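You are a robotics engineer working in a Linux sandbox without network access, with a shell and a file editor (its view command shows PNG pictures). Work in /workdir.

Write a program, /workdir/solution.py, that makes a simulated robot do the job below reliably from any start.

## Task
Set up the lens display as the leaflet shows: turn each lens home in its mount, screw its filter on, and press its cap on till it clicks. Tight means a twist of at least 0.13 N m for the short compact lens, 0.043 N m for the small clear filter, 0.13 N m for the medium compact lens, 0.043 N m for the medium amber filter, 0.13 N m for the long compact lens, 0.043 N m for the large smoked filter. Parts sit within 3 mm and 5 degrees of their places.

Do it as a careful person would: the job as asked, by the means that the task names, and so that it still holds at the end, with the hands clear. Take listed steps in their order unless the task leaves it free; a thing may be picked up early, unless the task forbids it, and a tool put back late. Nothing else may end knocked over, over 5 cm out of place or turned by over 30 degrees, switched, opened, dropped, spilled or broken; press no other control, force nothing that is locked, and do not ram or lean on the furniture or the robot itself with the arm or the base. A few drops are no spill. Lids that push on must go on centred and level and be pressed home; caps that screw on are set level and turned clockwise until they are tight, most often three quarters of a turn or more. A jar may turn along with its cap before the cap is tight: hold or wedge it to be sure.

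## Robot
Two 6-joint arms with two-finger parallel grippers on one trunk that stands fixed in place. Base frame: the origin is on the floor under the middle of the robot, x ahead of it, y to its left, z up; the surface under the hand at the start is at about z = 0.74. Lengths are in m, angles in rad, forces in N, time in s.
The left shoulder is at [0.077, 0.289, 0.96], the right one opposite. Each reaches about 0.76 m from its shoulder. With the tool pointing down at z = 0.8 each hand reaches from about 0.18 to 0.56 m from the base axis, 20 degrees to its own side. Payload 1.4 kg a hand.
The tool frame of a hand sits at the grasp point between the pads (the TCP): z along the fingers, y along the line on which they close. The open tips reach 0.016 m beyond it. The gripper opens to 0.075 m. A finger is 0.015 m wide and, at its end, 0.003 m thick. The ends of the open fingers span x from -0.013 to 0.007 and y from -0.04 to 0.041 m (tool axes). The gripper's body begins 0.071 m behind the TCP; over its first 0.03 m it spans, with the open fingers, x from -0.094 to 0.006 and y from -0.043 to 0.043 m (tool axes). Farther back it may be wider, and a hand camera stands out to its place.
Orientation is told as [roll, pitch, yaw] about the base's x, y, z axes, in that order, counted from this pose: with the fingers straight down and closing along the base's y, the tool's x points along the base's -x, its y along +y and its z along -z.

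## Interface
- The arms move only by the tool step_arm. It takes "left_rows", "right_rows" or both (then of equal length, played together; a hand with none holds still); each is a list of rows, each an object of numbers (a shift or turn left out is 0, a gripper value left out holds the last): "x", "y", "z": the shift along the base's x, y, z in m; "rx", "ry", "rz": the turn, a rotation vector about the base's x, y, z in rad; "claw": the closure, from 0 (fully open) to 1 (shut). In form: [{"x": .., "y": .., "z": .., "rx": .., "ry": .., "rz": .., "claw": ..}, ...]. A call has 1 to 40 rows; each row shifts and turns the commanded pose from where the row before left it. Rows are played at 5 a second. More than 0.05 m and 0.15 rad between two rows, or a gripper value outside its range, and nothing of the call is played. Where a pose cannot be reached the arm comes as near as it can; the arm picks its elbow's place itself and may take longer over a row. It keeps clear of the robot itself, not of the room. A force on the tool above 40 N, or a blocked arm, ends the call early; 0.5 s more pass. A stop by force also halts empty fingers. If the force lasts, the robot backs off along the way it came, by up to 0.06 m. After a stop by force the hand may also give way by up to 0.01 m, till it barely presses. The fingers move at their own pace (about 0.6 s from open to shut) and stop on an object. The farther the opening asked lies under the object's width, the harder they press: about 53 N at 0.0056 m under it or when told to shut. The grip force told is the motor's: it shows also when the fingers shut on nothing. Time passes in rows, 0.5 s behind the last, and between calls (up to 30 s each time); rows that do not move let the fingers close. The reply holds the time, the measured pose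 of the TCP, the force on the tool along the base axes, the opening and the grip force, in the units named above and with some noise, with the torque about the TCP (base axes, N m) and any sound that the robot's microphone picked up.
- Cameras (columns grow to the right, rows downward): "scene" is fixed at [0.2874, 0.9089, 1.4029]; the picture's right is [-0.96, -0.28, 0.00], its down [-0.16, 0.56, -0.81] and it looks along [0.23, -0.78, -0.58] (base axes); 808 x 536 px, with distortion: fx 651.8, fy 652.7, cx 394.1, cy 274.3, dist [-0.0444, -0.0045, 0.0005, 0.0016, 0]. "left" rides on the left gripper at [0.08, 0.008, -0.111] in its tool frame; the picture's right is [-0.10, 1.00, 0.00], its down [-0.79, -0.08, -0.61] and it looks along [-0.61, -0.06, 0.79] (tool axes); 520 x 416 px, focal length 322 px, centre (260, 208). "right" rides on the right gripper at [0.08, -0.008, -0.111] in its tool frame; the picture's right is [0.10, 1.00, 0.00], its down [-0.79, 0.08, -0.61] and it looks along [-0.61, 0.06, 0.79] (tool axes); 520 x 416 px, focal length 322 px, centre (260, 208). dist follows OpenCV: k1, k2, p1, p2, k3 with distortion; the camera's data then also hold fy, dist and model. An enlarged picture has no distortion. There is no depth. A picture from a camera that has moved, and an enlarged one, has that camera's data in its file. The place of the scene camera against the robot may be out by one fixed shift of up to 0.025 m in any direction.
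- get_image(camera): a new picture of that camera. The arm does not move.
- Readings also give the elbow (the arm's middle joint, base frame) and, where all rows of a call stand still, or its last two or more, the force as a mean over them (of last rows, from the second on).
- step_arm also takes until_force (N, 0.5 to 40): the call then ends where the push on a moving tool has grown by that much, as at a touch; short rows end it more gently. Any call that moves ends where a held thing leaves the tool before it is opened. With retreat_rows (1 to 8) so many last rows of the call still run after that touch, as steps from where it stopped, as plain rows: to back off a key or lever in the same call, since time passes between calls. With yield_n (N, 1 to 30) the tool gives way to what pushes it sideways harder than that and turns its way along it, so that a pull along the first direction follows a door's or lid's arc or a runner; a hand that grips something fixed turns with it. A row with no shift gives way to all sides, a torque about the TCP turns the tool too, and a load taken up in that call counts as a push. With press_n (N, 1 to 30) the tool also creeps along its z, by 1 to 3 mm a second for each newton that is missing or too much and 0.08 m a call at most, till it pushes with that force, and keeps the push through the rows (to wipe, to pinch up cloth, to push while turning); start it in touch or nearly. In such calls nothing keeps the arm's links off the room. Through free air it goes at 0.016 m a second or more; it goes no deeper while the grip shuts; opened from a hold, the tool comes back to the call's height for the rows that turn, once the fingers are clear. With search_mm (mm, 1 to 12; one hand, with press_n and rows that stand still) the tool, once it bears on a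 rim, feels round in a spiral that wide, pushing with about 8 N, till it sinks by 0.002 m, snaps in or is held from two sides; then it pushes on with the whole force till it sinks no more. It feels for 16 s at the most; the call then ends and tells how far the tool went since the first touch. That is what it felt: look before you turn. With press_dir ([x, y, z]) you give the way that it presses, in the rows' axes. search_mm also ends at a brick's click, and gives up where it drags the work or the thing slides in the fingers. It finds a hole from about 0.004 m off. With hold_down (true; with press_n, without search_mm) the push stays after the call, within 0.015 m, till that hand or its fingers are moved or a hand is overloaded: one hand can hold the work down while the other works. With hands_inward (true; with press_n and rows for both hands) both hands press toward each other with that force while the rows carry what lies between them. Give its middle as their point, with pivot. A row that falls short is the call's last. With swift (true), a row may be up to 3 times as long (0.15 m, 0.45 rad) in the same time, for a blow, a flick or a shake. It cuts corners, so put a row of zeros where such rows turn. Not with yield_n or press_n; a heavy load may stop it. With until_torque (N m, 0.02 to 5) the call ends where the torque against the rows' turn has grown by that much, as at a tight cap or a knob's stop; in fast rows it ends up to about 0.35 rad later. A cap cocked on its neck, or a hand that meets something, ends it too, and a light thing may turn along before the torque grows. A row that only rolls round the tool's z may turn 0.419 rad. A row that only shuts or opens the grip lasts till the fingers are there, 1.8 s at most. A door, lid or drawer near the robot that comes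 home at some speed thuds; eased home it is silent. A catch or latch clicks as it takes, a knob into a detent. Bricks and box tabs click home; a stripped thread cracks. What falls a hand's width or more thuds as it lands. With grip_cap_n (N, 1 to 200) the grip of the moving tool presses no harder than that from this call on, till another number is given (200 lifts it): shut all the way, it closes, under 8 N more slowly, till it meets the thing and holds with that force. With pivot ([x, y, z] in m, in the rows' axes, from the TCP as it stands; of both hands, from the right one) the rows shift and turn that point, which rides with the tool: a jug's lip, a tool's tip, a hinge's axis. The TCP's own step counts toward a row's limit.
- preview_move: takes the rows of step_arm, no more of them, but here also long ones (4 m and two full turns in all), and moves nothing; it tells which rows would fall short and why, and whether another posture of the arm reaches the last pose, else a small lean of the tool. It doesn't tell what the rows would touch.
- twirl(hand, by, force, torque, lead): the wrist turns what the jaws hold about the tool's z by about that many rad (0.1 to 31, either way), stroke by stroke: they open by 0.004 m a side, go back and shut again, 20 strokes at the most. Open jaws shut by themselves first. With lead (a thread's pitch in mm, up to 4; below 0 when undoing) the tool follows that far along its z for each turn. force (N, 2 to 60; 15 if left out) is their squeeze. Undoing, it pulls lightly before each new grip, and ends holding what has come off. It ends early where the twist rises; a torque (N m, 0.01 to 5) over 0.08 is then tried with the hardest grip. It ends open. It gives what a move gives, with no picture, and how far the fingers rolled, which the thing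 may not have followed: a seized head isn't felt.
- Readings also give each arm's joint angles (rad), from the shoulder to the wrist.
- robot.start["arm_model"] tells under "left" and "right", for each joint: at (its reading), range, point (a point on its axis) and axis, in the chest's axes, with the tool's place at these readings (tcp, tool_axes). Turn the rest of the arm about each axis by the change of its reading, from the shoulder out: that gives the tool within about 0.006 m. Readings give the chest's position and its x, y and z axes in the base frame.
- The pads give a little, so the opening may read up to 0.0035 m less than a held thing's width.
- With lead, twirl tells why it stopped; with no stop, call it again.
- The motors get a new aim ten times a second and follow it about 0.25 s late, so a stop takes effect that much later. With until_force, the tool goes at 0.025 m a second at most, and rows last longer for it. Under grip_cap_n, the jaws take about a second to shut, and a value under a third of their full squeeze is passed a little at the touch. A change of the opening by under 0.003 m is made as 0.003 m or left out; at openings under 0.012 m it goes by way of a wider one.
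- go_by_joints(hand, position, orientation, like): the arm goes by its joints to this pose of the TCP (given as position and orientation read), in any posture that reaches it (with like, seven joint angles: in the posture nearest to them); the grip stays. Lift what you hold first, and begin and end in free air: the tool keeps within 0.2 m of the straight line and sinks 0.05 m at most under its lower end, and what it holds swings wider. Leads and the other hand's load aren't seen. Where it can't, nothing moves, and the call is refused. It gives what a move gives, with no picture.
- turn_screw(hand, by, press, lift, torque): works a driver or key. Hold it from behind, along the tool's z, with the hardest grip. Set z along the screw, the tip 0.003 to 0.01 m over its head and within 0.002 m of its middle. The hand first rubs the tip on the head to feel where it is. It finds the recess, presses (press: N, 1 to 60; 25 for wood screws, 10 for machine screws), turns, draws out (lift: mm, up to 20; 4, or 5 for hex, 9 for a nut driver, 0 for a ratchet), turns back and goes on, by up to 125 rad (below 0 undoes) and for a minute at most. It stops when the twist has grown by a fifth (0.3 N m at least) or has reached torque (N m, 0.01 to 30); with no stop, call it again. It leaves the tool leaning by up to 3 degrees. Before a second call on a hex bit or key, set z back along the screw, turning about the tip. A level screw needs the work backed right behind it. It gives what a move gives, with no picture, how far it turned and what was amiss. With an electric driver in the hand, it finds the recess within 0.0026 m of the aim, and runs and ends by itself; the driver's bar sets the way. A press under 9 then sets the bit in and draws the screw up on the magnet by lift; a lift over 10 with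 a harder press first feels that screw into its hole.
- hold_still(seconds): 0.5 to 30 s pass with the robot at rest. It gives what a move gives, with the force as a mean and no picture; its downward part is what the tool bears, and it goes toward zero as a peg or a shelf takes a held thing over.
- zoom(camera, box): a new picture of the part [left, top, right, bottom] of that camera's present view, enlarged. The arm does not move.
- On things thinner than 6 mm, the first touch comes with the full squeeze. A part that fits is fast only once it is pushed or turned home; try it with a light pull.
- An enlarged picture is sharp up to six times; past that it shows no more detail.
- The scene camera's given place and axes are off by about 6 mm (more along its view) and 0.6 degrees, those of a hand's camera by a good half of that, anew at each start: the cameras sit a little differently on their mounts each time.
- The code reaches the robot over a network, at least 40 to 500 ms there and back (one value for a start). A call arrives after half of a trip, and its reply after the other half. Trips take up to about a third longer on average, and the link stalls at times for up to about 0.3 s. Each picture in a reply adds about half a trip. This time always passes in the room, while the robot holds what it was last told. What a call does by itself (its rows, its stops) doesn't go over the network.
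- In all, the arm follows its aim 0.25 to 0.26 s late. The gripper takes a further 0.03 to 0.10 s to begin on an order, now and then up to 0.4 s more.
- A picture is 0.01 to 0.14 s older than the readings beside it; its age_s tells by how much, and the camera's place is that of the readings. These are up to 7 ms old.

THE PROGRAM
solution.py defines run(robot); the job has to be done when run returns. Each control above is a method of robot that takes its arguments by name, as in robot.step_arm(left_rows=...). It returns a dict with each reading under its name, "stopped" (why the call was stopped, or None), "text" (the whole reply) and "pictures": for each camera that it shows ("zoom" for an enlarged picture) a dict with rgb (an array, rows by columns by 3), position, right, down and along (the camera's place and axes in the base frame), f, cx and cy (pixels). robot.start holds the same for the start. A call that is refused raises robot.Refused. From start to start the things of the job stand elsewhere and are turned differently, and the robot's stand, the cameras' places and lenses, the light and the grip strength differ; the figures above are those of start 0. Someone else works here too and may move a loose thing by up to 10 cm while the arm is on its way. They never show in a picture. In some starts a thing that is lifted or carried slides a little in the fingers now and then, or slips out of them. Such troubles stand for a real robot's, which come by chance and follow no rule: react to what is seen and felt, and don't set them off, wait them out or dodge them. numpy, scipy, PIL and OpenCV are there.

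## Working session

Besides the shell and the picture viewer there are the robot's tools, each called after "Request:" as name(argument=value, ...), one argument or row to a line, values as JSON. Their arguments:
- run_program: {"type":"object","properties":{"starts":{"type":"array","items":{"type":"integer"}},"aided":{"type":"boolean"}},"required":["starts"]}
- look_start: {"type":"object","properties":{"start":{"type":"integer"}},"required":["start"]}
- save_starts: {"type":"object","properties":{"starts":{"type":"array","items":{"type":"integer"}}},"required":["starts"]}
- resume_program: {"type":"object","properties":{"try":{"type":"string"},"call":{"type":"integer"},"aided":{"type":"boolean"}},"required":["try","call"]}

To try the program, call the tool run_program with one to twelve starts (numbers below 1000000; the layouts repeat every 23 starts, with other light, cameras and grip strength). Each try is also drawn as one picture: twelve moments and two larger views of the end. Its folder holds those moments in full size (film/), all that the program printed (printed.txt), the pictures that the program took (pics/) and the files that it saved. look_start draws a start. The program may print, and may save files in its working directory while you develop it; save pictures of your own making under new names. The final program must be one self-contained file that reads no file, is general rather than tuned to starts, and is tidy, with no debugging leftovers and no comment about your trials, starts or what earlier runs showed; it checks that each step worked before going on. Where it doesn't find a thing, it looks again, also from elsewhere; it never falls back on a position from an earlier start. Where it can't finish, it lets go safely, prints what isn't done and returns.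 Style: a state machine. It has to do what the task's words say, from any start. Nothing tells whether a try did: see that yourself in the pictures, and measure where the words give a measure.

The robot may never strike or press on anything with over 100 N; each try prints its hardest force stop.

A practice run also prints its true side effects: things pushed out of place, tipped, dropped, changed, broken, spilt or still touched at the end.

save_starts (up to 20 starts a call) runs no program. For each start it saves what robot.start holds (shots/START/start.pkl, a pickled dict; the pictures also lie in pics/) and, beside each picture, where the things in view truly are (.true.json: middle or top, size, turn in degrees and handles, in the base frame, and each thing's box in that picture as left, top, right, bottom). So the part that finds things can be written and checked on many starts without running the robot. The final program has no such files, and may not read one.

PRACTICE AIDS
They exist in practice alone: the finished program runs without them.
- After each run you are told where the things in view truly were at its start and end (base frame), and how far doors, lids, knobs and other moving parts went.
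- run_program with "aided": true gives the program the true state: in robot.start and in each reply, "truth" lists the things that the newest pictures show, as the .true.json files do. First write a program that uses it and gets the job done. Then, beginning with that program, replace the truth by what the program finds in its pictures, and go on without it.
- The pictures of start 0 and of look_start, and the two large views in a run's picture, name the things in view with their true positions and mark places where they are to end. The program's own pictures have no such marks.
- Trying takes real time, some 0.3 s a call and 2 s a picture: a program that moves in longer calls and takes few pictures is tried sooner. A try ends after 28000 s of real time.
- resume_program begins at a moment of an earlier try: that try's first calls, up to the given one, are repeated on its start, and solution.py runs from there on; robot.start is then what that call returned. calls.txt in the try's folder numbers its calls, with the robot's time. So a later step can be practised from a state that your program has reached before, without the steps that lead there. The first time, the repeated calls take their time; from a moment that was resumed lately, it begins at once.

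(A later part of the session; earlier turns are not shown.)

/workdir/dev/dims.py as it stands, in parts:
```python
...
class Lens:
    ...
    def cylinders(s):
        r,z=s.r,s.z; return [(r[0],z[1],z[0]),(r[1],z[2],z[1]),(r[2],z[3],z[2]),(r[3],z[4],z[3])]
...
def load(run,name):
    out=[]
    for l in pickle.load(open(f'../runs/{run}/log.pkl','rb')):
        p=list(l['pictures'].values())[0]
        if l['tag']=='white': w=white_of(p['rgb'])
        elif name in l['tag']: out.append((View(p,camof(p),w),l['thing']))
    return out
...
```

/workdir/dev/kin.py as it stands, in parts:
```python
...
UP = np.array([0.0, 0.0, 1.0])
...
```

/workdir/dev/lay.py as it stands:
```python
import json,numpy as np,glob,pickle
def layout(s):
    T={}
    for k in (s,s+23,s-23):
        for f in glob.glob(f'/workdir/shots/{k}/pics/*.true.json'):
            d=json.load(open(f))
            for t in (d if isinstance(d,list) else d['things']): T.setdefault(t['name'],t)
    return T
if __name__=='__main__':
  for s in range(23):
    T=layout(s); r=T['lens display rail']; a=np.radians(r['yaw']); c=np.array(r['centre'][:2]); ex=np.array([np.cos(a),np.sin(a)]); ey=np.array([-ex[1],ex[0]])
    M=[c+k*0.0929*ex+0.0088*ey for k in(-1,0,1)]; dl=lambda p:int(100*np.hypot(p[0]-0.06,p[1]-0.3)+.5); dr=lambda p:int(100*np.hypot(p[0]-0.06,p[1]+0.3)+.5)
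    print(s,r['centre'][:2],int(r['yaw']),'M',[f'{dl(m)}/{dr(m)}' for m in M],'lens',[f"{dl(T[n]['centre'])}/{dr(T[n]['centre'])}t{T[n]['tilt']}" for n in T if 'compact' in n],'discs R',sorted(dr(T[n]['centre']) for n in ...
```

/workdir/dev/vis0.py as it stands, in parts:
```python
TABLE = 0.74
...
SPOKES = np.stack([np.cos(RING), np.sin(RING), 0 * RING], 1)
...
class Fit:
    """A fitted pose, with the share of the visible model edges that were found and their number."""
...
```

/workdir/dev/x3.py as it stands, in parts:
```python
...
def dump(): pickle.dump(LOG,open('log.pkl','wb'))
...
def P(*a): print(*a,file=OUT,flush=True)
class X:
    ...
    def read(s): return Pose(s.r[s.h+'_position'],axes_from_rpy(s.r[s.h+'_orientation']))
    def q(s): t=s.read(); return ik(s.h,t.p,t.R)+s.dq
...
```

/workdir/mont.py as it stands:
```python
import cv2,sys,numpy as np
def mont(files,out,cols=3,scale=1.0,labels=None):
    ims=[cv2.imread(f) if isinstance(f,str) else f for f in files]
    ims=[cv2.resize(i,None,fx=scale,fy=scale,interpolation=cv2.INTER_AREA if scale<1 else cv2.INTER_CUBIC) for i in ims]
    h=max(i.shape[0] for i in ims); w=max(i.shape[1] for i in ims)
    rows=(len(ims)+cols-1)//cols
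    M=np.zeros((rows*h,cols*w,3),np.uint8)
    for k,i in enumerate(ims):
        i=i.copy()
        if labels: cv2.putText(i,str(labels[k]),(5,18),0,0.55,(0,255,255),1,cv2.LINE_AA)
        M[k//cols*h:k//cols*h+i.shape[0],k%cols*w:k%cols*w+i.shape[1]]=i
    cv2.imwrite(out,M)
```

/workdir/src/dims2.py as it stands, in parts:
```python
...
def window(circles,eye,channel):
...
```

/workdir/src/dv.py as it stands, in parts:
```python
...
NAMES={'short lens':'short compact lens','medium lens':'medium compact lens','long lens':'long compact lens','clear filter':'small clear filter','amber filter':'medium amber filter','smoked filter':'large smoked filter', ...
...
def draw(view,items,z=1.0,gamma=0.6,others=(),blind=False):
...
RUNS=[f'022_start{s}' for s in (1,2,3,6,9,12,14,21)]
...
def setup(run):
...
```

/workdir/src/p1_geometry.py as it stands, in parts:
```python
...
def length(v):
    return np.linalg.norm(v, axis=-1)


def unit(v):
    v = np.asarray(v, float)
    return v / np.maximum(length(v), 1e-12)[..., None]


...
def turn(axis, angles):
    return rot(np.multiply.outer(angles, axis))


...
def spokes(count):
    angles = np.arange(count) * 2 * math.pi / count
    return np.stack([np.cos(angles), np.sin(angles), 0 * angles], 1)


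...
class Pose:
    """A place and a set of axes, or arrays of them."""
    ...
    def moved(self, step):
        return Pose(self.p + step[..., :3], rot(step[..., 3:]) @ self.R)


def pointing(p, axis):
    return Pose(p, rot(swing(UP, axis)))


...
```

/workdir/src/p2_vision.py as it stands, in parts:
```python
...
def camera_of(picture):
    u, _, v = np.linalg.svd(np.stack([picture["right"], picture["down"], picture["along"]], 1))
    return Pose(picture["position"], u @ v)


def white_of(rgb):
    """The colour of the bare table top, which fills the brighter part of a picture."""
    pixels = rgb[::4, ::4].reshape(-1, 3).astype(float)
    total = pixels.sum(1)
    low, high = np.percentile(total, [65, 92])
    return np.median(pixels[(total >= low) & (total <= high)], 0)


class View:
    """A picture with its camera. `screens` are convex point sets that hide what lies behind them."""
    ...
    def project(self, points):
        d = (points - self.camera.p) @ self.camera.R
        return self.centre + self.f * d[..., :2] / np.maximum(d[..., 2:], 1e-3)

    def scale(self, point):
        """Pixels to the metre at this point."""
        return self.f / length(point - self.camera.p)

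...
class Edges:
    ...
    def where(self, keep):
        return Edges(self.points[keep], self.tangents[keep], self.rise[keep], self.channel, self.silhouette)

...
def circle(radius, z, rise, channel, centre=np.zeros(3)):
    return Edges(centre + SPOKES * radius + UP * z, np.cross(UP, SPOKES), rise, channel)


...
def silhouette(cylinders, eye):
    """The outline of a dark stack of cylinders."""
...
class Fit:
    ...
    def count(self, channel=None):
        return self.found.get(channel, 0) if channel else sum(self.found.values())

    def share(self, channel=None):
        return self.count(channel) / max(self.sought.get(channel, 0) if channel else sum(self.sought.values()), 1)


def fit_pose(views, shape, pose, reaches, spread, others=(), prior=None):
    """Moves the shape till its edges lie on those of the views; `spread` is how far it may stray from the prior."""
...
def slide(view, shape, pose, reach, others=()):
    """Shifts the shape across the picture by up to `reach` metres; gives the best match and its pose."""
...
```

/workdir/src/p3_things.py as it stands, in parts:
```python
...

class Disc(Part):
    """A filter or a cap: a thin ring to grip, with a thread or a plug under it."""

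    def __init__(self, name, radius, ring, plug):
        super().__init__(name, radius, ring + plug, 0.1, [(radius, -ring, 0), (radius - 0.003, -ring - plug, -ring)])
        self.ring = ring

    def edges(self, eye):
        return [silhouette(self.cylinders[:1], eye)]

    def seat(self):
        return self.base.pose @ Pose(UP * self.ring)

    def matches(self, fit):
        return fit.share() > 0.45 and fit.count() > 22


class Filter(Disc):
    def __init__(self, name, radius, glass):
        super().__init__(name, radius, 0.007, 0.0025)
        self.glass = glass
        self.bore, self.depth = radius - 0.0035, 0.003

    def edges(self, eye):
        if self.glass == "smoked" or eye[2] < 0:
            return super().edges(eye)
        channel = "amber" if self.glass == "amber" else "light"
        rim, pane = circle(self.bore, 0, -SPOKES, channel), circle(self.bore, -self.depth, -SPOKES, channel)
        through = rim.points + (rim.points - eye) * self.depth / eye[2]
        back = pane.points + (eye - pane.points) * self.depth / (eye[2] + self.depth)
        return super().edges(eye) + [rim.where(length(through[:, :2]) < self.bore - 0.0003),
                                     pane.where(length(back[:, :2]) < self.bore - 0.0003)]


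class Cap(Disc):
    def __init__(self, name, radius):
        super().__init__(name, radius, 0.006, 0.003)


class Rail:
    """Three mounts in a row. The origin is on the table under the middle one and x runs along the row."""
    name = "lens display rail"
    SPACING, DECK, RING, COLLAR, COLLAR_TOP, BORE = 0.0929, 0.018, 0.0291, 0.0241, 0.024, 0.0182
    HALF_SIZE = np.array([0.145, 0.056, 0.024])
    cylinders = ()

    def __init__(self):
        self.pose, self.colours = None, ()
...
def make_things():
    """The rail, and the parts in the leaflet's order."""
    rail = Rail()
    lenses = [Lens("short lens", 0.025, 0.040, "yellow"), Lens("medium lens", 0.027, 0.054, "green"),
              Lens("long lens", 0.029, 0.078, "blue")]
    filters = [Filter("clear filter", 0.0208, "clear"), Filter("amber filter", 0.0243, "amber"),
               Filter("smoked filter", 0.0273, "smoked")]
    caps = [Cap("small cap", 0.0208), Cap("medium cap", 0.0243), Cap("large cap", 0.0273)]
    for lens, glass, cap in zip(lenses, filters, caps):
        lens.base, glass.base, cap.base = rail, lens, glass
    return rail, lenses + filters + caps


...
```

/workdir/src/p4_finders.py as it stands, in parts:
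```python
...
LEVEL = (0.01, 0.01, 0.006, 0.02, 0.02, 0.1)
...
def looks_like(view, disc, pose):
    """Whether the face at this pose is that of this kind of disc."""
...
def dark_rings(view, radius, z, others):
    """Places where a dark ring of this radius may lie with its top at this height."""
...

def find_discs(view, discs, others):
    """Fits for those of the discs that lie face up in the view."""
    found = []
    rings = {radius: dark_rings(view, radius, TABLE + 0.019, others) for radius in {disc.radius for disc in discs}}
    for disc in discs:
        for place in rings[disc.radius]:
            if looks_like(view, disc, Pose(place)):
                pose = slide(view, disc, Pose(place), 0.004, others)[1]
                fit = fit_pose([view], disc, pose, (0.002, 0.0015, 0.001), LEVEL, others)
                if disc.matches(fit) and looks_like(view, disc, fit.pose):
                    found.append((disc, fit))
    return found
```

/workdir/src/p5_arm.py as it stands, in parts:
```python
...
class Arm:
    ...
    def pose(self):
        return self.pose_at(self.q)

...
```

View /workdir/v/a.png

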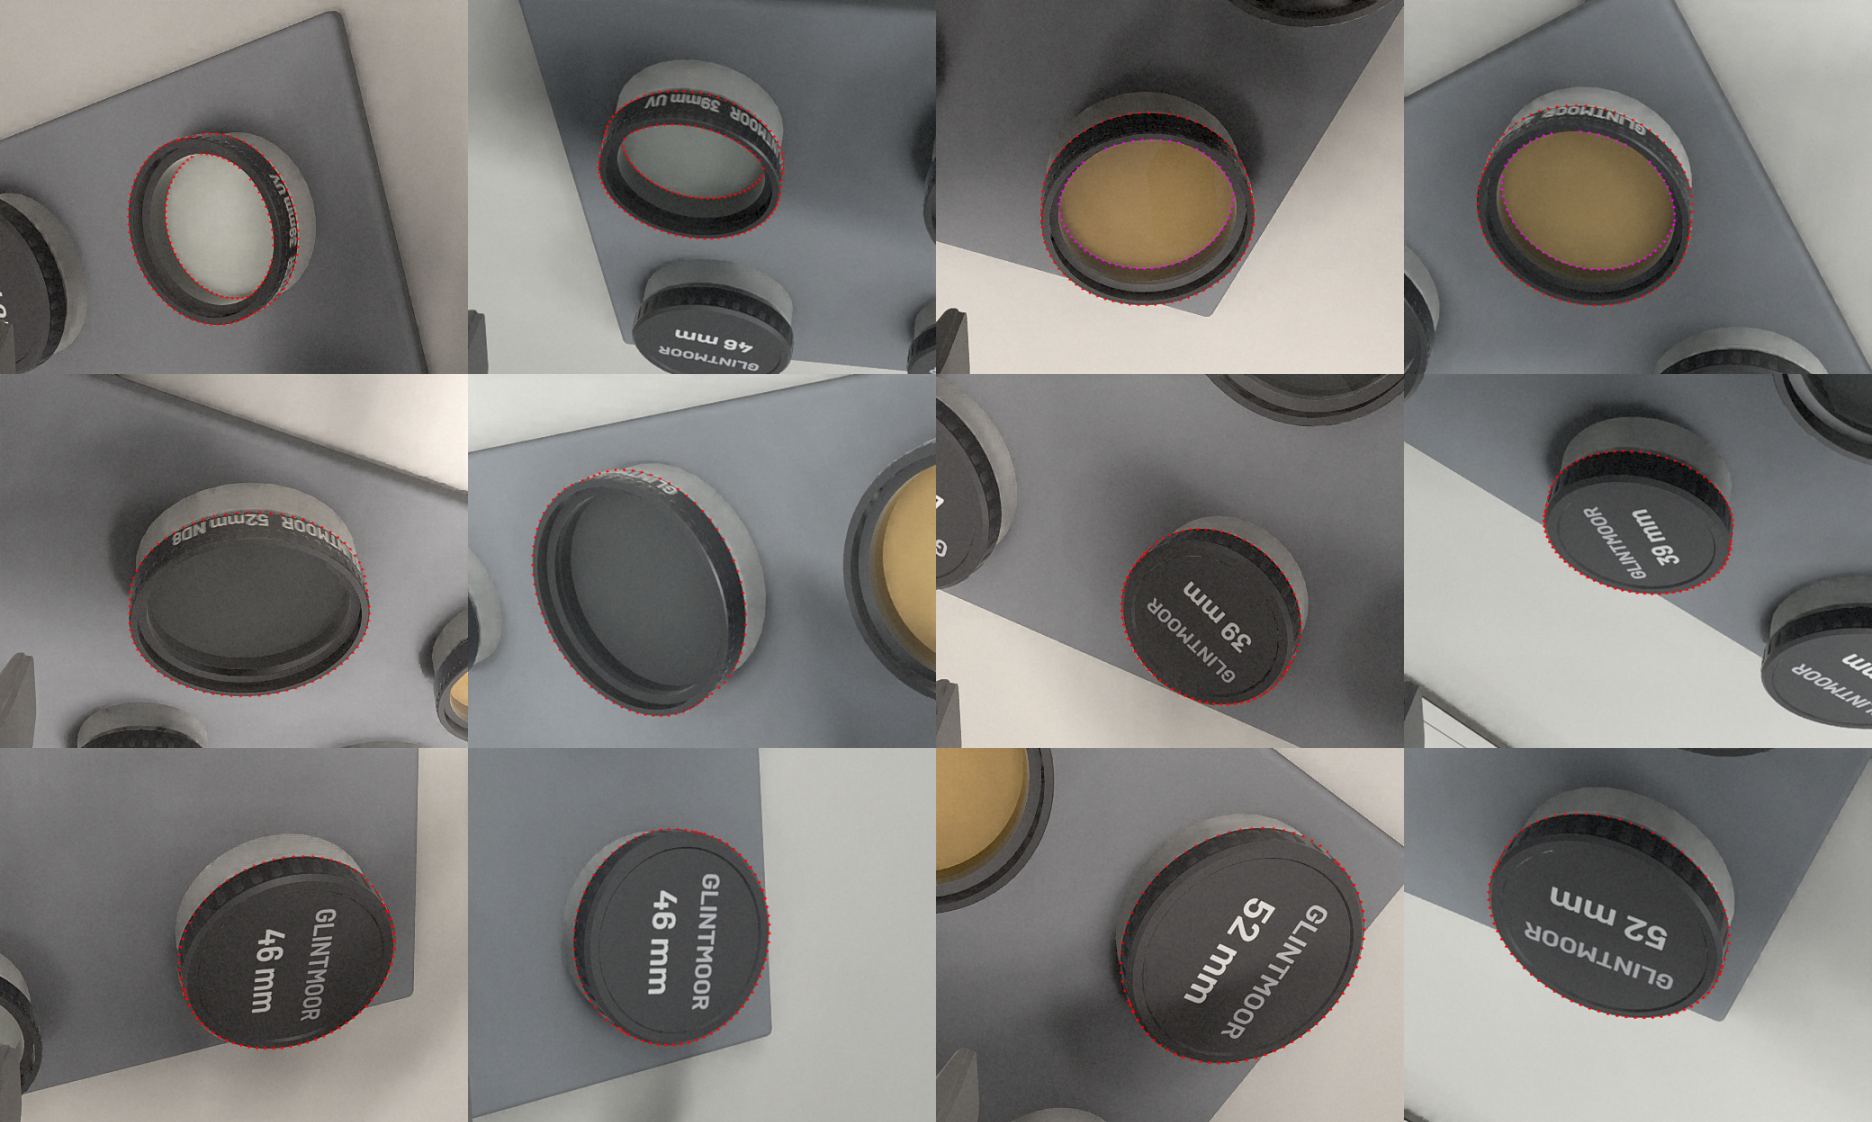

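```bash
cd /workdir/src; python - <<'E'
s=open('p3_things.py').read()
a=s.index('class Disc(Part):'); b=s.index('class Rail:')
s=s[:a]+'''class Disc(Part):
    """A filter or a cap: a thin ring to grip, with a thread or a plug under it."""

    def __init__(self, name, radius, ring, plug, bevel):
        super().__init__(name, radius, ring + plug, 0.1, [(radius, -ring, -bevel), (radius - 0.002, -ring - plug, -ring)])
        self.ring = ring

    def edges(self, eye):
        return [silhouette(self.cylinders[:1], eye)]

    def seat(self):
        return self.base.pose @ Pose(UP * self.ring)

    def matches(self, fit):
        return fit.share() > 0.45 and fit.count() > 22


class Filter(Disc):
    def __init__(self, name, radius, glass):
        super().__init__(name, radius, 0.0072, 0.0023, 0)
        self.glass = glass
        self.bores = [(radius - 0.0017, 0), (radius - 0.0037, -0.0034), (radius - 0.0037, -self.height)]

    def edges(self, eye):
        """The outline and, where light comes through the glass, the edge of that bright window."""
        edges = super().edges(eye)
        if self.glass != "smoked" and not self.seated and eye[2] > 0.01:
            for radius, z in self.bores:
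                rim = circle(radius, z, -SPOKES, "amber" if self.glass == "amber" else "light")
                open_view = [length((eye + (rim.points - eye) * (level - eye[2]) / (z - eye[2]))[:, :2]) < bore
                             for bore, level in self.bores if level != z]
                edges.append(rim.where(np.all(open_view, 0)))
        return edges


class Cap(Disc):
    def __init__(self, name, radius):
        super().__init__(name, radius, 0.006, 0.003, 0.0009)


'''+s[b:]
open('p3_things.py','w').write(s)
E
cat > t10.py <<'E'
from dv import *
from scipy.optimize import least_squares
S={}
for run in RUNS:
    L,T,arms,rail,parts=setup(run)
    for l in L:
        if 'board' not in l['tag']: continue
        v=l['view']; F=[]
        for d in parts[3:]:
            c=np.array(T[NAMES[d.name]]['centre']); c[2]=0.754+d.height
            f=max((fit_pose([v],d,slide(v,d,Pose(c+unit(c-v.camera.p)*k),0.015)[1],(0.003,0.002,0.001),(.03,.03,.03,.01,.01,.2)) for k in (-.008,0,.008)),key=Fit.count)
            if f.share()>0.7 and f.count()>40: F.append((d,f,c))
        if len(F)<4: continue
        # camera pose from rays only
        uv=np.array([v.project(f.pose.p) for d,f,c in F]); P=np.array([c for d,f,c in F]); cam=v.camera
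        def res(x):
            v.camera=cam.moved(x); return np.r_[(v.project(P)-uv).ravel()/v.scale(P[0])/0.0003,x/[.01,.01,.01,.01,.01,.01]]
        r=least_squares(res,np.zeros(6),x_scale=0.01); res(r.x)
        print(run,l['tag'][:4],r.x.round(4),[(d.name[:7],round(float(length(c-v.camera.p)/length(f.pose.p-cam.p)),3),round(f.share(),2)) for d,f,c in F])
        for d,f,c in F: S.setdefault(d.name,[]).append(d.radius*length(c-v.camera.p)/length(f.pose.p-cam.p))
for k,x in S.items(): print(k,np.round(np.median(x)*1000,2),np.round(np.std(x)*1000,2),len(x))
E
time python t10.py
```

```text
022_start1 near [-0.0017  0.0047 -0.002  -0.0078 -0.0013 -0.0078] [('clear f', 0.988, 0.82), ('smoked ', 0.983, 0.96), ('small c', 1.009, 0.95), ('large c', 1.0, 0.96)]
022_start1 zoom [-0.0022  0.005  -0.0022 -0.0078 -0.0034 -0.0096] [('clear f', 0.986, 0.77), ('smoked ', 0.991, 0.8), ('small c', 1.008, 0.79), ('large c', 1.003, 0.92)]
022_start2 near [ 0.007  -0.0009  0.0012  0.0077  0.0158  0.0048] [('clear f', 0.976, 0.9), ('smoked ', 0.982, 0.93), ('small c', 1.005, 0.95), ('medium ', 1.013, 0.93), ('large c', 1.013, 0.96)]
022_start2 zoom [ 0.0066 -0.0002  0.0011  0.0062  0.0141  0.0034] [('clear f', 0.983, 0.94), ('smoked ', 0.991, 0.88), ('small c', 1.005, 0.85), ('medium ', 1.02, 0.98), ('large c', 1.011, 0.97)]
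022_start3 near [ 0.001   0.004  -0.      0.0052 -0.0007  0.0069] [('clear f', 0.974, 0.89), ('smoked ', 0.982, 0.97), ('small c', 0.997, 0.92), ('medium ', 1.003, 0.96), ('large c', 1.0, 0.97)]
022_start3 zoom [ 0.0011  0.0046 -0.0002  0.0038 -0.0006  0.0063] [('clear f', 0.985, 0.93), ('smoked ', 0.989, 0.9), ('small c', 1.002, 0.9), ('medium ', 1.005, 0.9), ('large c', 1.001, 0.92)]
022_start6 near [ 0.0007  0.0012  0.0037 -0.0004  0.0046 -0.007 ] [('clear f', 0.969, 0.91), ('smoked ', 0.986, 1.0), ('small c', 1.004, 0.87), ('medium ', 1.0, 0.95), ('large c', 1.008, 0.96)]
022_start6 zoom [ 0.0005  0.0012  0.0036 -0.0003  0.0032 -0.0076] [('clear f', 0.984, 0.94), ('smoked ', 0.992, 0.89), ('small c', 1.008, 0.94), ('medium ', 1.004, 0.9), ('large c', 1.007, 0.94)]
022_start9 near [-0.0033  0.0019  0.0011 -0.0031  0.0048 -0.0002] [('clear f', 0.986, 0.93), ('smoked ', 0.98, 1.0), ('small c', 1.004, 0.88), ('medium ', 1.001, 0.95), ('large c', 1.005, 0.97)]
022_start9 zoom [-0.0034  0.0023  0.0009 -0.0042  0.0037 -0.0015] [('clear f', 0.985, 0.91), ('smoked ', 0.989, 0.88), ('small c', 1.006, 0.96), ('medium ', 1.004, 0.95), ('large c', 1.003, 0.95)]
022_start12 near [-0.0001  0.0058  0.0019 -0.0072  0.007   0.0215] [('clear f', 0.985, 0.8), ('smoked ', 0.979, 0.76), ('small c', 0.998, 0.91), ('medium ', 0.999, 0.99), ('large c', 1.002, 0.94)]
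022_start12 zoom [-0.0004  0.0054  0.0006 -0.0057  0.0031  0.0218] [('smoked ', 0.995, 0.75), ('small c', 1.002, 0.91), ('medium ', 1.001, 0.95), ('large c', 1.002, 0.86)]
022_start14 near [-0.0032  0.0068  0.0008 -0.0095  0.0037 -0.0051] [('clear f', 0.977, 0.89), ('smoked ', 0.98, 0.95), ('small c', 0.997, 0.9), ('medium ', 0.992, 0.92), ('large c', 0.999, 0.96)]
022_start14 zoom [-0.0033  0.0072  0.0005 -0.0097  0.0029 -0.0058] [('clear f', 0.982, 0.89), ('smoked ', 0.987, 0.89), ('small c', 1.004, 0.83), ('medium ', 0.998, 0.92), ('large c', 1.0, 0.95)]
022_start21 zoom [ 0.0016  0.0023  0.0002 -0.0021 -0.0062 -0.0038] [('clear f', 0.989, 0.91), ('smoked ', 0.99, 0.76), ('small c', 1.012, 0.83), ('large c', 1.014, 0.9)]
clear filter 20.48 0.12 14
smoked filter 26.95 0.14 15
small cap 20.89 0.09 15
large cap 27.39 0.13 15
medium cap 24.35 0.17 12
real	0m21.772s
user	0m21.563s
sys	0m0.504s
```

```bash
cd /workdir/src; python - <<'E'
s=open('p3_things.py').read()
s=s.replace('''"amber" if self.glass == "amber" else "light")
                open_view''','''"light")
                open_view''')
s=s.replace('Filter("clear filter", 0.0208, "clear"), Filter("amber filter", 0.0243, "amber")','Filter("clear filter", 0.0205, "clear"), Filter("amber filter", 0.024, "amber")').replace('0.0273, "smoked"','0.027, "smoked"')
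s=s.replace('Cap("small cap", 0.0208), Cap("medium cap", 0.0243), Cap("large cap", 0.0273)','Cap("small cap", 0.0209), Cap("medium cap", 0.0244), Cap("large cap", 0.0274)')
s=s.replace("0.0072, 0.0023, 0)","0.007, 0.0025, 0)").replace("(radius - 0.0037, -0.0034), (radius - 0.0037, -self.height)","(radius - 0.0036, -0.0034), (radius - 0.0036, -self.height)")
open('p3_things.py','w').write(s)
E
python t10.py | tail -9; cat t7.py
```

```text
022_start14 near [-0.0036  0.0061  0.0008 -0.0074  0.0026 -0.0038] [('clear f', 0.988, 0.89), ('amber f', 1.006, 0.95), ('smoked ', 0.991, 0.95), ('small c', 0.993, 0.9), ('medium ', 0.989, 0.91), ('large c', 0.997, 0.96)]
022_start14 zoom [-0.0037  0.0063  0.0005 -0.0072  0.0018 -0.004 ] [('clear f', 0.989, 0.85), ('amber f', 1.013, 0.86), ('smoked ', 0.999, 0.88), ('small c', 1.0, 0.83), ('medium ', 0.995, 0.94), ('large c', 0.998, 0.95)]
022_start21 zoom [-0.0023  0.0013 -0.0015  0.0014 -0.0207 -0.0037] [('clear f', 1.004, 0.89), ('smoked ', 0.947, 0.74), ('small c', 1.011, 0.83), ('large c', 1.012, 0.9)]
clear filter 20.46 0.11 14
amber filter 23.98 0.15 5
smoked filter 26.82 0.38 15
small cap 20.9 0.09 15
large cap 27.39 0.13 15
medium cap 24.39 0.17 12
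from dv import *
ims=[];lab=[]; feats={}
for run in RUNS:
    L,T,arms,rail,parts=setup(run); discs=parts[3:]
    for l in L:
        if l.get('hand')!='right' or l['tag']=='rail': continue
        v=l['view']; t0=time.time(); F=find_discs(v,discs,[]); out=[]
        for d in discs:
            c=np.array(T[NAMES[d.name]]['centre'])+UP*0.0045; vis=v.shows(v.project(c+SPOKES*d.radius)).mean()>0.85
            fs=[f for dd,f in F if dd is d]
            for f in fs:
                e=length(f.pose.p-c)*1000
                if e>25: out.append('%s WRONG %.2f'%(d.name,f.share()))
                else: feats.setdefault(d.name,[]).append((*face_of(v,d,f.pose),f.share(),(f.pose.p[2]-0.7635)*1000))
            if vis and not any(length(f.pose.p-c)<0.025 for f in fs): out.append(d.name+' MISS')
        if out:
            print(run,l['tag'],out,'%.1fs'%(time.time()-t0)); ims.append(draw(v,[(d,f.pose) for d,f in F],1)); lab.append(run[4:]+' '+' '.join(out))
for k,v in feats.items(): print(k,len(v),*np.percentile(v,[0,50,100],axis=0).round(2))
if ims: mont(ims[:12],'../v/a.png',4,0.9,lab)
```

```bash
cd /workdir/src; cat > t11.py <<'E'
from dv import *
ims=[];lab=[]
for run in RUNS:
    L,T,arms,rail,parts=setup(run)
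    for l in L:
        if l['tag']!='zoom filter board': continue
        v=l['view']; d=parts[4]
        c=np.array(T[NAMES[d.name]]['centre']); c[2]=0.754+d.height
        f=max((fit_pose([v],d,slide(v,d,Pose(c+unit(c-v.camera.p)*k),0.015)[1],(0.003,0.002,0.001),(.03,.03,.03,.01,.01,.2)) for k in (-.008,0,.008)),key=Fit.count)
        im=draw(v,[(d,f.pose)],3); u=(v.project(f.pose.p)*3).astype(int); im=np.pad(im,((200,200),(200,200),(0,0))); ims.append(im[u[1]:u[1]+400,u[0]:u[0]+400]); lab.append('%.2f %d'%(f.share(),f.count()))
mont(ims,'../v/a.png',4,1,lab)
E
python t11.py
```

```text
(no output)
```

View /workdir/v/a.png

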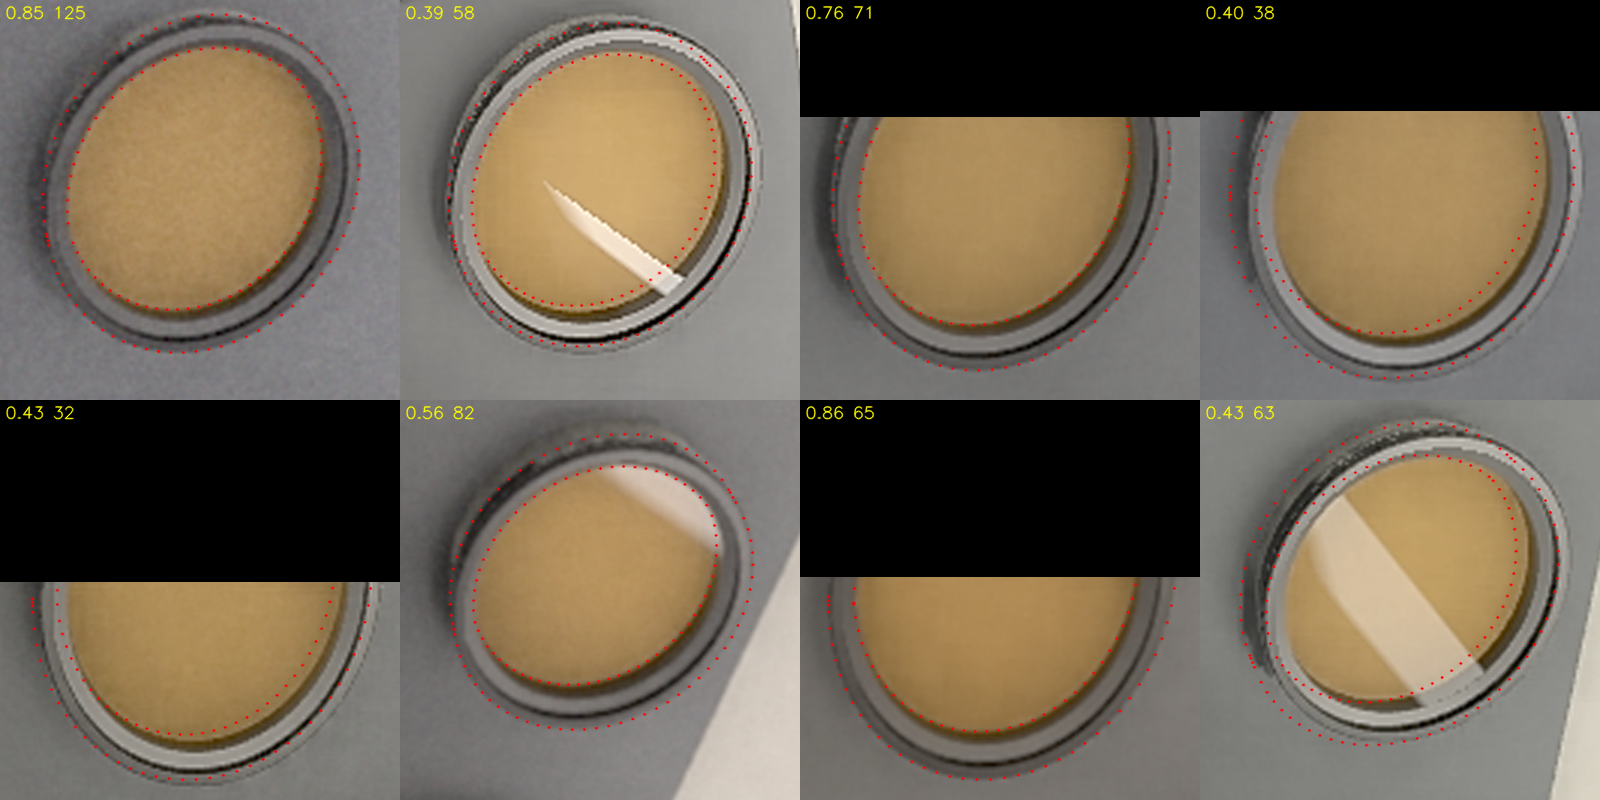

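```bash
cd /workdir/src; python - <<'E'
s=open('p3_things.py').read()
s=s.replace('''-SPOKES, "light")
                open_view''','''-SPOKES, "amber" if self.glass == "amber" else "light")
                open_view''')
open('p3_things.py','w').write(s)
s=open('p4_finders.py').read()
a=s.index('def find_discs')
s=s[:a]+'''def find_discs(view, discs, others):
    """Fits for those of the discs that lie face up in the view; of two on one place, the better one."""
    found = []
    for disc in discs:
        for place in dark_rings(view, disc.radius, TABLE + 0.019, others):
            if looks_like(view, disc, Pose(place)):
                pose = slide(view, disc, Pose(place), 0.004, others)[1]
                fit = fit_pose([view], disc, pose, (0.002, 0.0015, 0.001), LEVEL, others)
                if disc.matches(fit) and looks_like(view, disc, fit.pose):
                    found.append((disc, fit))
    return [(disc, fit) for disc, fit in found
            if not any(length(rival.pose.p - fit.pose.p) < 0.03 and rival.share() > fit.share() for _, rival in found)]
'''
open('p4_finders.py','w').write(s)
E
python t7.py; cat > bed0.py <<'E'
from dv import *
from lay import layout
out={}; ims=[]; lab=[]
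for s in range(23):
    T=layout(s); rail,parts=make_things(); P={}
    for l in parts[:3]:
        t=T[NAMES[l.name]]; c=np.array(t['centre']); a=t['yaw']*DEG
        if t['tilt']==0: P[l.name]=Pose(c+UP*l.height/2); continue
        best=None
        for k in (s,s+23):
            try: st=pickle.load(open(f'../shots/{k}/start.pkl','rb'))
            except: continue
            p=st['pictures']['scene']; K=np.array([[p['f'],0,p['cx']],[0,p.get('fy',p['f']),p['cy']],[0,0,1]]); q=dict(p); q['rgb']=cv2.undistort(p['rgb'],K,np.array(p['dist'])); v=View(q,camera_of(q),white_of(q['rgb']))
            for ax in ([sg*np.array([math.cos(a),math.sin(a),0]) for sg in (1,-1)] if t['tilt']>60 else [UP*math.cos(t['tilt']*DEG)+x*math.sin(t['tilt']*DEG) for x in spokes(12)]):
                g=pointing(c+ax*l.height/2,ax); sc,g2=slide(v,l,g,0.025)
                if best is None or sc>best[0]: best=(sc,g,g2,v)
        P[l.name]=best[1]; rad=unit((c-SHOULDER['left'])*[1,1,0])
        print(s,l.name,c,'d %.3f'%length((c-SHOULDER['left'])[:2]),'front vs outward %4.0f'%(math.atan2(np.cross(rad,best[1].axis)[2],rad@best[1].axis)/DEG),'tilt',t['tilt'],'score %.2f'%best[0],'holder %.2f'%length(c-T['lens holder']['centre']))
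    for d in parts[3:]:
        c=np.array(T[NAMES[d.name]]['centre']); c[2]=0.754+d.height; P[d.name]=Pose(c)
    r=T['lens display rail']; a=r['yaw']*DEG; R=turn(UP,a); P['rail']=Pose(np.array([*r['centre'][:2],TABLE])+R@[0,0.0088,0],R)
    out[s]=({k:(p.p,p.R) for k,p in P.items()},T)
pickle.dump(out,open('bed.pkl','wb'))
E
python bed0.py
```

```text
022_start1 survey ['smoked filter WRONG 0.50'] 0.6s
022_start2 survey ['smoked filter WRONG 0.56'] 0.5s
022_start2 survey ['medium cap WRONG 0.60'] 0.3s
022_start2 near small clear filter ['clear filter MISS'] 0.5s
022_start2 zoom small clear filter ['clear filter MISS'] 0.3s
022_start2 near large pinch cap ['large cap WRONG 0.61'] 0.5s
022_start3 survey ['smoked filter WRONG 0.60', 'medium cap WRONG 0.47'] 0.4s
022_start3 fingers ['medium cap WRONG 0.49'] 0.2s
022_start3 near filter board ['medium cap WRONG 0.82', 'large cap WRONG 0.51'] 0.7s
022_start6 survey ['small cap WRONG 0.69'] 0.8s
022_start12 survey ['medium cap WRONG 0.51'] 0.7s
022_start12 survey ['smoked filter WRONG 0.51', 'small cap WRONG 0.50', 'medium cap WRONG 0.46', 'medium cap WRONG 0.64'] 0.7s
022_start12 fingers ['small cap WRONG 0.50', 'medium cap WRONG 0.53', 'medium cap WRONG 0.47', 'medium cap WRONG 0.68'] 0.4s
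022_start12 near large pinch cap ['small cap WRONG 0.52'] 0.5s
022_start14 survey ['smoked filter WRONG 0.55'] 0.8s
022_start14 near filter board ['smoked filter WRONG 0.47'] 0.8s
022_start21 zoom small clear filter ['small cap WRONG 0.56'] 0.3s
022_start21 near large pinch cap ['medium cap WRONG 0.49'] 0.4s
amber filter 54 [ 0.25  0.69  0.01  0.46 -9.51] [ 0.48  1.    0.02  0.66 -2.09] [0.67 1.   0.19 0.93 1.73]
smoked filter 60 [ 0.09  0.    0.02  0.58 -8.48] [ 0.14  0.    0.04  0.88 -3.19] [0.23 0.   0.13 1.   0.28]
small cap 63 [ 0.11  0.    0.78  0.78 -7.05] [ 0.21  0.    1.49  0.95 -1.92] [0.44 0.   2.25 1.   2.75]
large cap 70 [ 0.09  0.    0.6   0.57 -6.18] [ 0.24  0.    1.52  0.95 -1.31] [0.43 0.   2.43 1.   1.76]
clear filter 55 [ 0.45  0.    0.01  0.65 -4.55] [ 0.62  0.    0.02  0.9  -1.54] [0.85 0.   0.04 1.   2.67]
medium cap 56 [ 0.1   0.    0.86  0.72 -6.16] [ 0.19  0.    1.72  0.94 -2.22] [0.41 0.   2.38 1.   2.07]
0 long lens [0.75  0.514 0.769] d 0.722 front vs outward  107 tilt 90 score 0.30 holder 0.24
1 medium lens [0.688 0.483 0.767] d 0.654 front vs outward  -54 tilt 90 score 0.21 holder 0.18
1 long lens [0.641 0.272 0.769] d 0.582 front vs outward   53 tilt 90 score 0.11 holder 0.08
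2 long lens [0.637 0.285 0.769] d 0.577 front vs outward   68 tilt 90 score 0.33 holder 0.17Traceback (most recent call last):
  File "/workdir/src/bed0.py", line 18, in <module>
    print(s,l.name,c,'d %.3f'%length((c-SHOULDER['left'])[:2]),'front vs outward %4.0f'%(math.atan2(np.cross(rad,best[1].axis)[2],rad@best[1].axis)/DEG),'tilt',t['tilt'],'score %.2f'%best[0],'holder %.2f'%length(c-T['lens holder']['centre']))
                                                                                                                                                                                                                      ~^^^^^^^^^^^^^^^
KeyError: 'lens holder'
```

```bash
cd /workdir/src; sed -i "s/,'holder %.2f'%length(c-T\['lens holder'\]\['centre'\]))/,'holder %.2f'%length(c-T['lens holder']['centre']) if 'lens holder' in T else '')/" bed0.py; python bed0.py
```

```text
0 long lens [0.75  0.514 0.769] d 0.722 front vs outward  107 tilt 90 score 0.30 holder 0.24
1 medium lens [0.688 0.483 0.767] d 0.654 front vs outward  -54 tilt 90 score 0.21 holder 0.18
1 long lens [0.641 0.272 0.769] d 0.582 front vs outward   53 tilt 90 score 0.11 holder 0.08
2 long lens [0.637 0.285 0.769] d 0.577 front vs outward   68 tilt 90 score 0.33 holder 0.17
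3 medium lens [0.533 0.286 0.767] d 0.473 front vs outward   27 tilt 90 score 0.17 
3 long lens [0.645 0.241 0.769] d 0.588 front vs outward  -57 tilt 90 score 0.32 
4 medium lens [0.649 0.33  0.767] d 0.590 front vs outward -154 tilt 90 score 0.20 
4 long lens [0.593 0.473 0.773] d 0.560 front vs outward   65 tilt 82 score 0.16 
5 long lens [0.674 0.571 0.769] d 0.671 front vs outward   66 tilt 90 score 0.29 holder 0.21
6 short lens [0.59  0.528 0.765] d 0.577 front vs outward  -23 tilt 21 score 0.27 holder 0.12
6 long lens [0.388 0.295 0.769] d 0.328 front vs outward -147 tilt 90 score 0.31 holder 0.19
7 long lens [0.595 0.218 0.769] d 0.541 front vs outward  -68 tilt 90 score 0.32 holder 0.21
8 long lens [0.644 0.165 0.769] d 0.599 front vs outward -155 tilt 90 score 0.37 holder 0.12
9 short lens [0.476 0.41  0.764] d 0.430 front vs outward  165 tilt 19 score 0.26 holder 0.06
9 long lens [0.673 0.437 0.769] d 0.628 front vs outward  115 tilt 90 score 0.36 holder 0.17
10 long lens [0.546 0.307 0.769] d 0.486 front vs outward -131 tilt 90 score 0.34 holder 0.12
11 long lens [0.607 0.434 0.769] d 0.563 front vs outward   -5 tilt 90 score 0.30 holder 0.08
12 long lens [0.588 0.268 0.769] d 0.529 front vs outward  -62 tilt 90 score 0.31 holder 0.16
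13 medium lens [0.338 0.274 0.767] d 0.279 front vs outward  150 tilt 90 score 0.22 holder 0.19
13 long lens [0.381 0.481 0.769] d 0.369 front vs outward  -77 tilt 90 score 0.30 holder 0.10
14 long lens [0.652 0.249 0.769] d 0.594 front vs outward   38 tilt 90 score 0.24 holder 0.14
15 long lens [0.681 0.513 0.769] d 0.657 front vs outward   69 tilt 90 score 0.27 holder 0.17
16 long lens [0.656 0.465 0.769] d 0.618 front vs outward -157 tilt 90 score 0.33 
17 long lens [0.638 0.301 0.769] d 0.578 front vs outward  -22 tilt 90 score 0.22 holder 0.13
18 long lens [0.737 0.265 0.769] d 0.678 front vs outward  -86 tilt 90 score 0.35 holder 0.23
19 long lens [0.56  0.252 0.769] d 0.502 front vs outward   13 tilt 90 score 0.33 holder 0.17
20 long lens [0.393 0.488 0.769] d 0.382 front vs outward -122 tilt 90 score 0.16 holder 0.19
21 long lens [0.785 0.489 0.769] d 0.749 front vs outward  118 tilt 90 score 0.28 holder 0.25
22 long lens [0.405 0.192 0.769] d 0.362 front vs outward -116 tilt 90 score 0.13 holder 0.19
```

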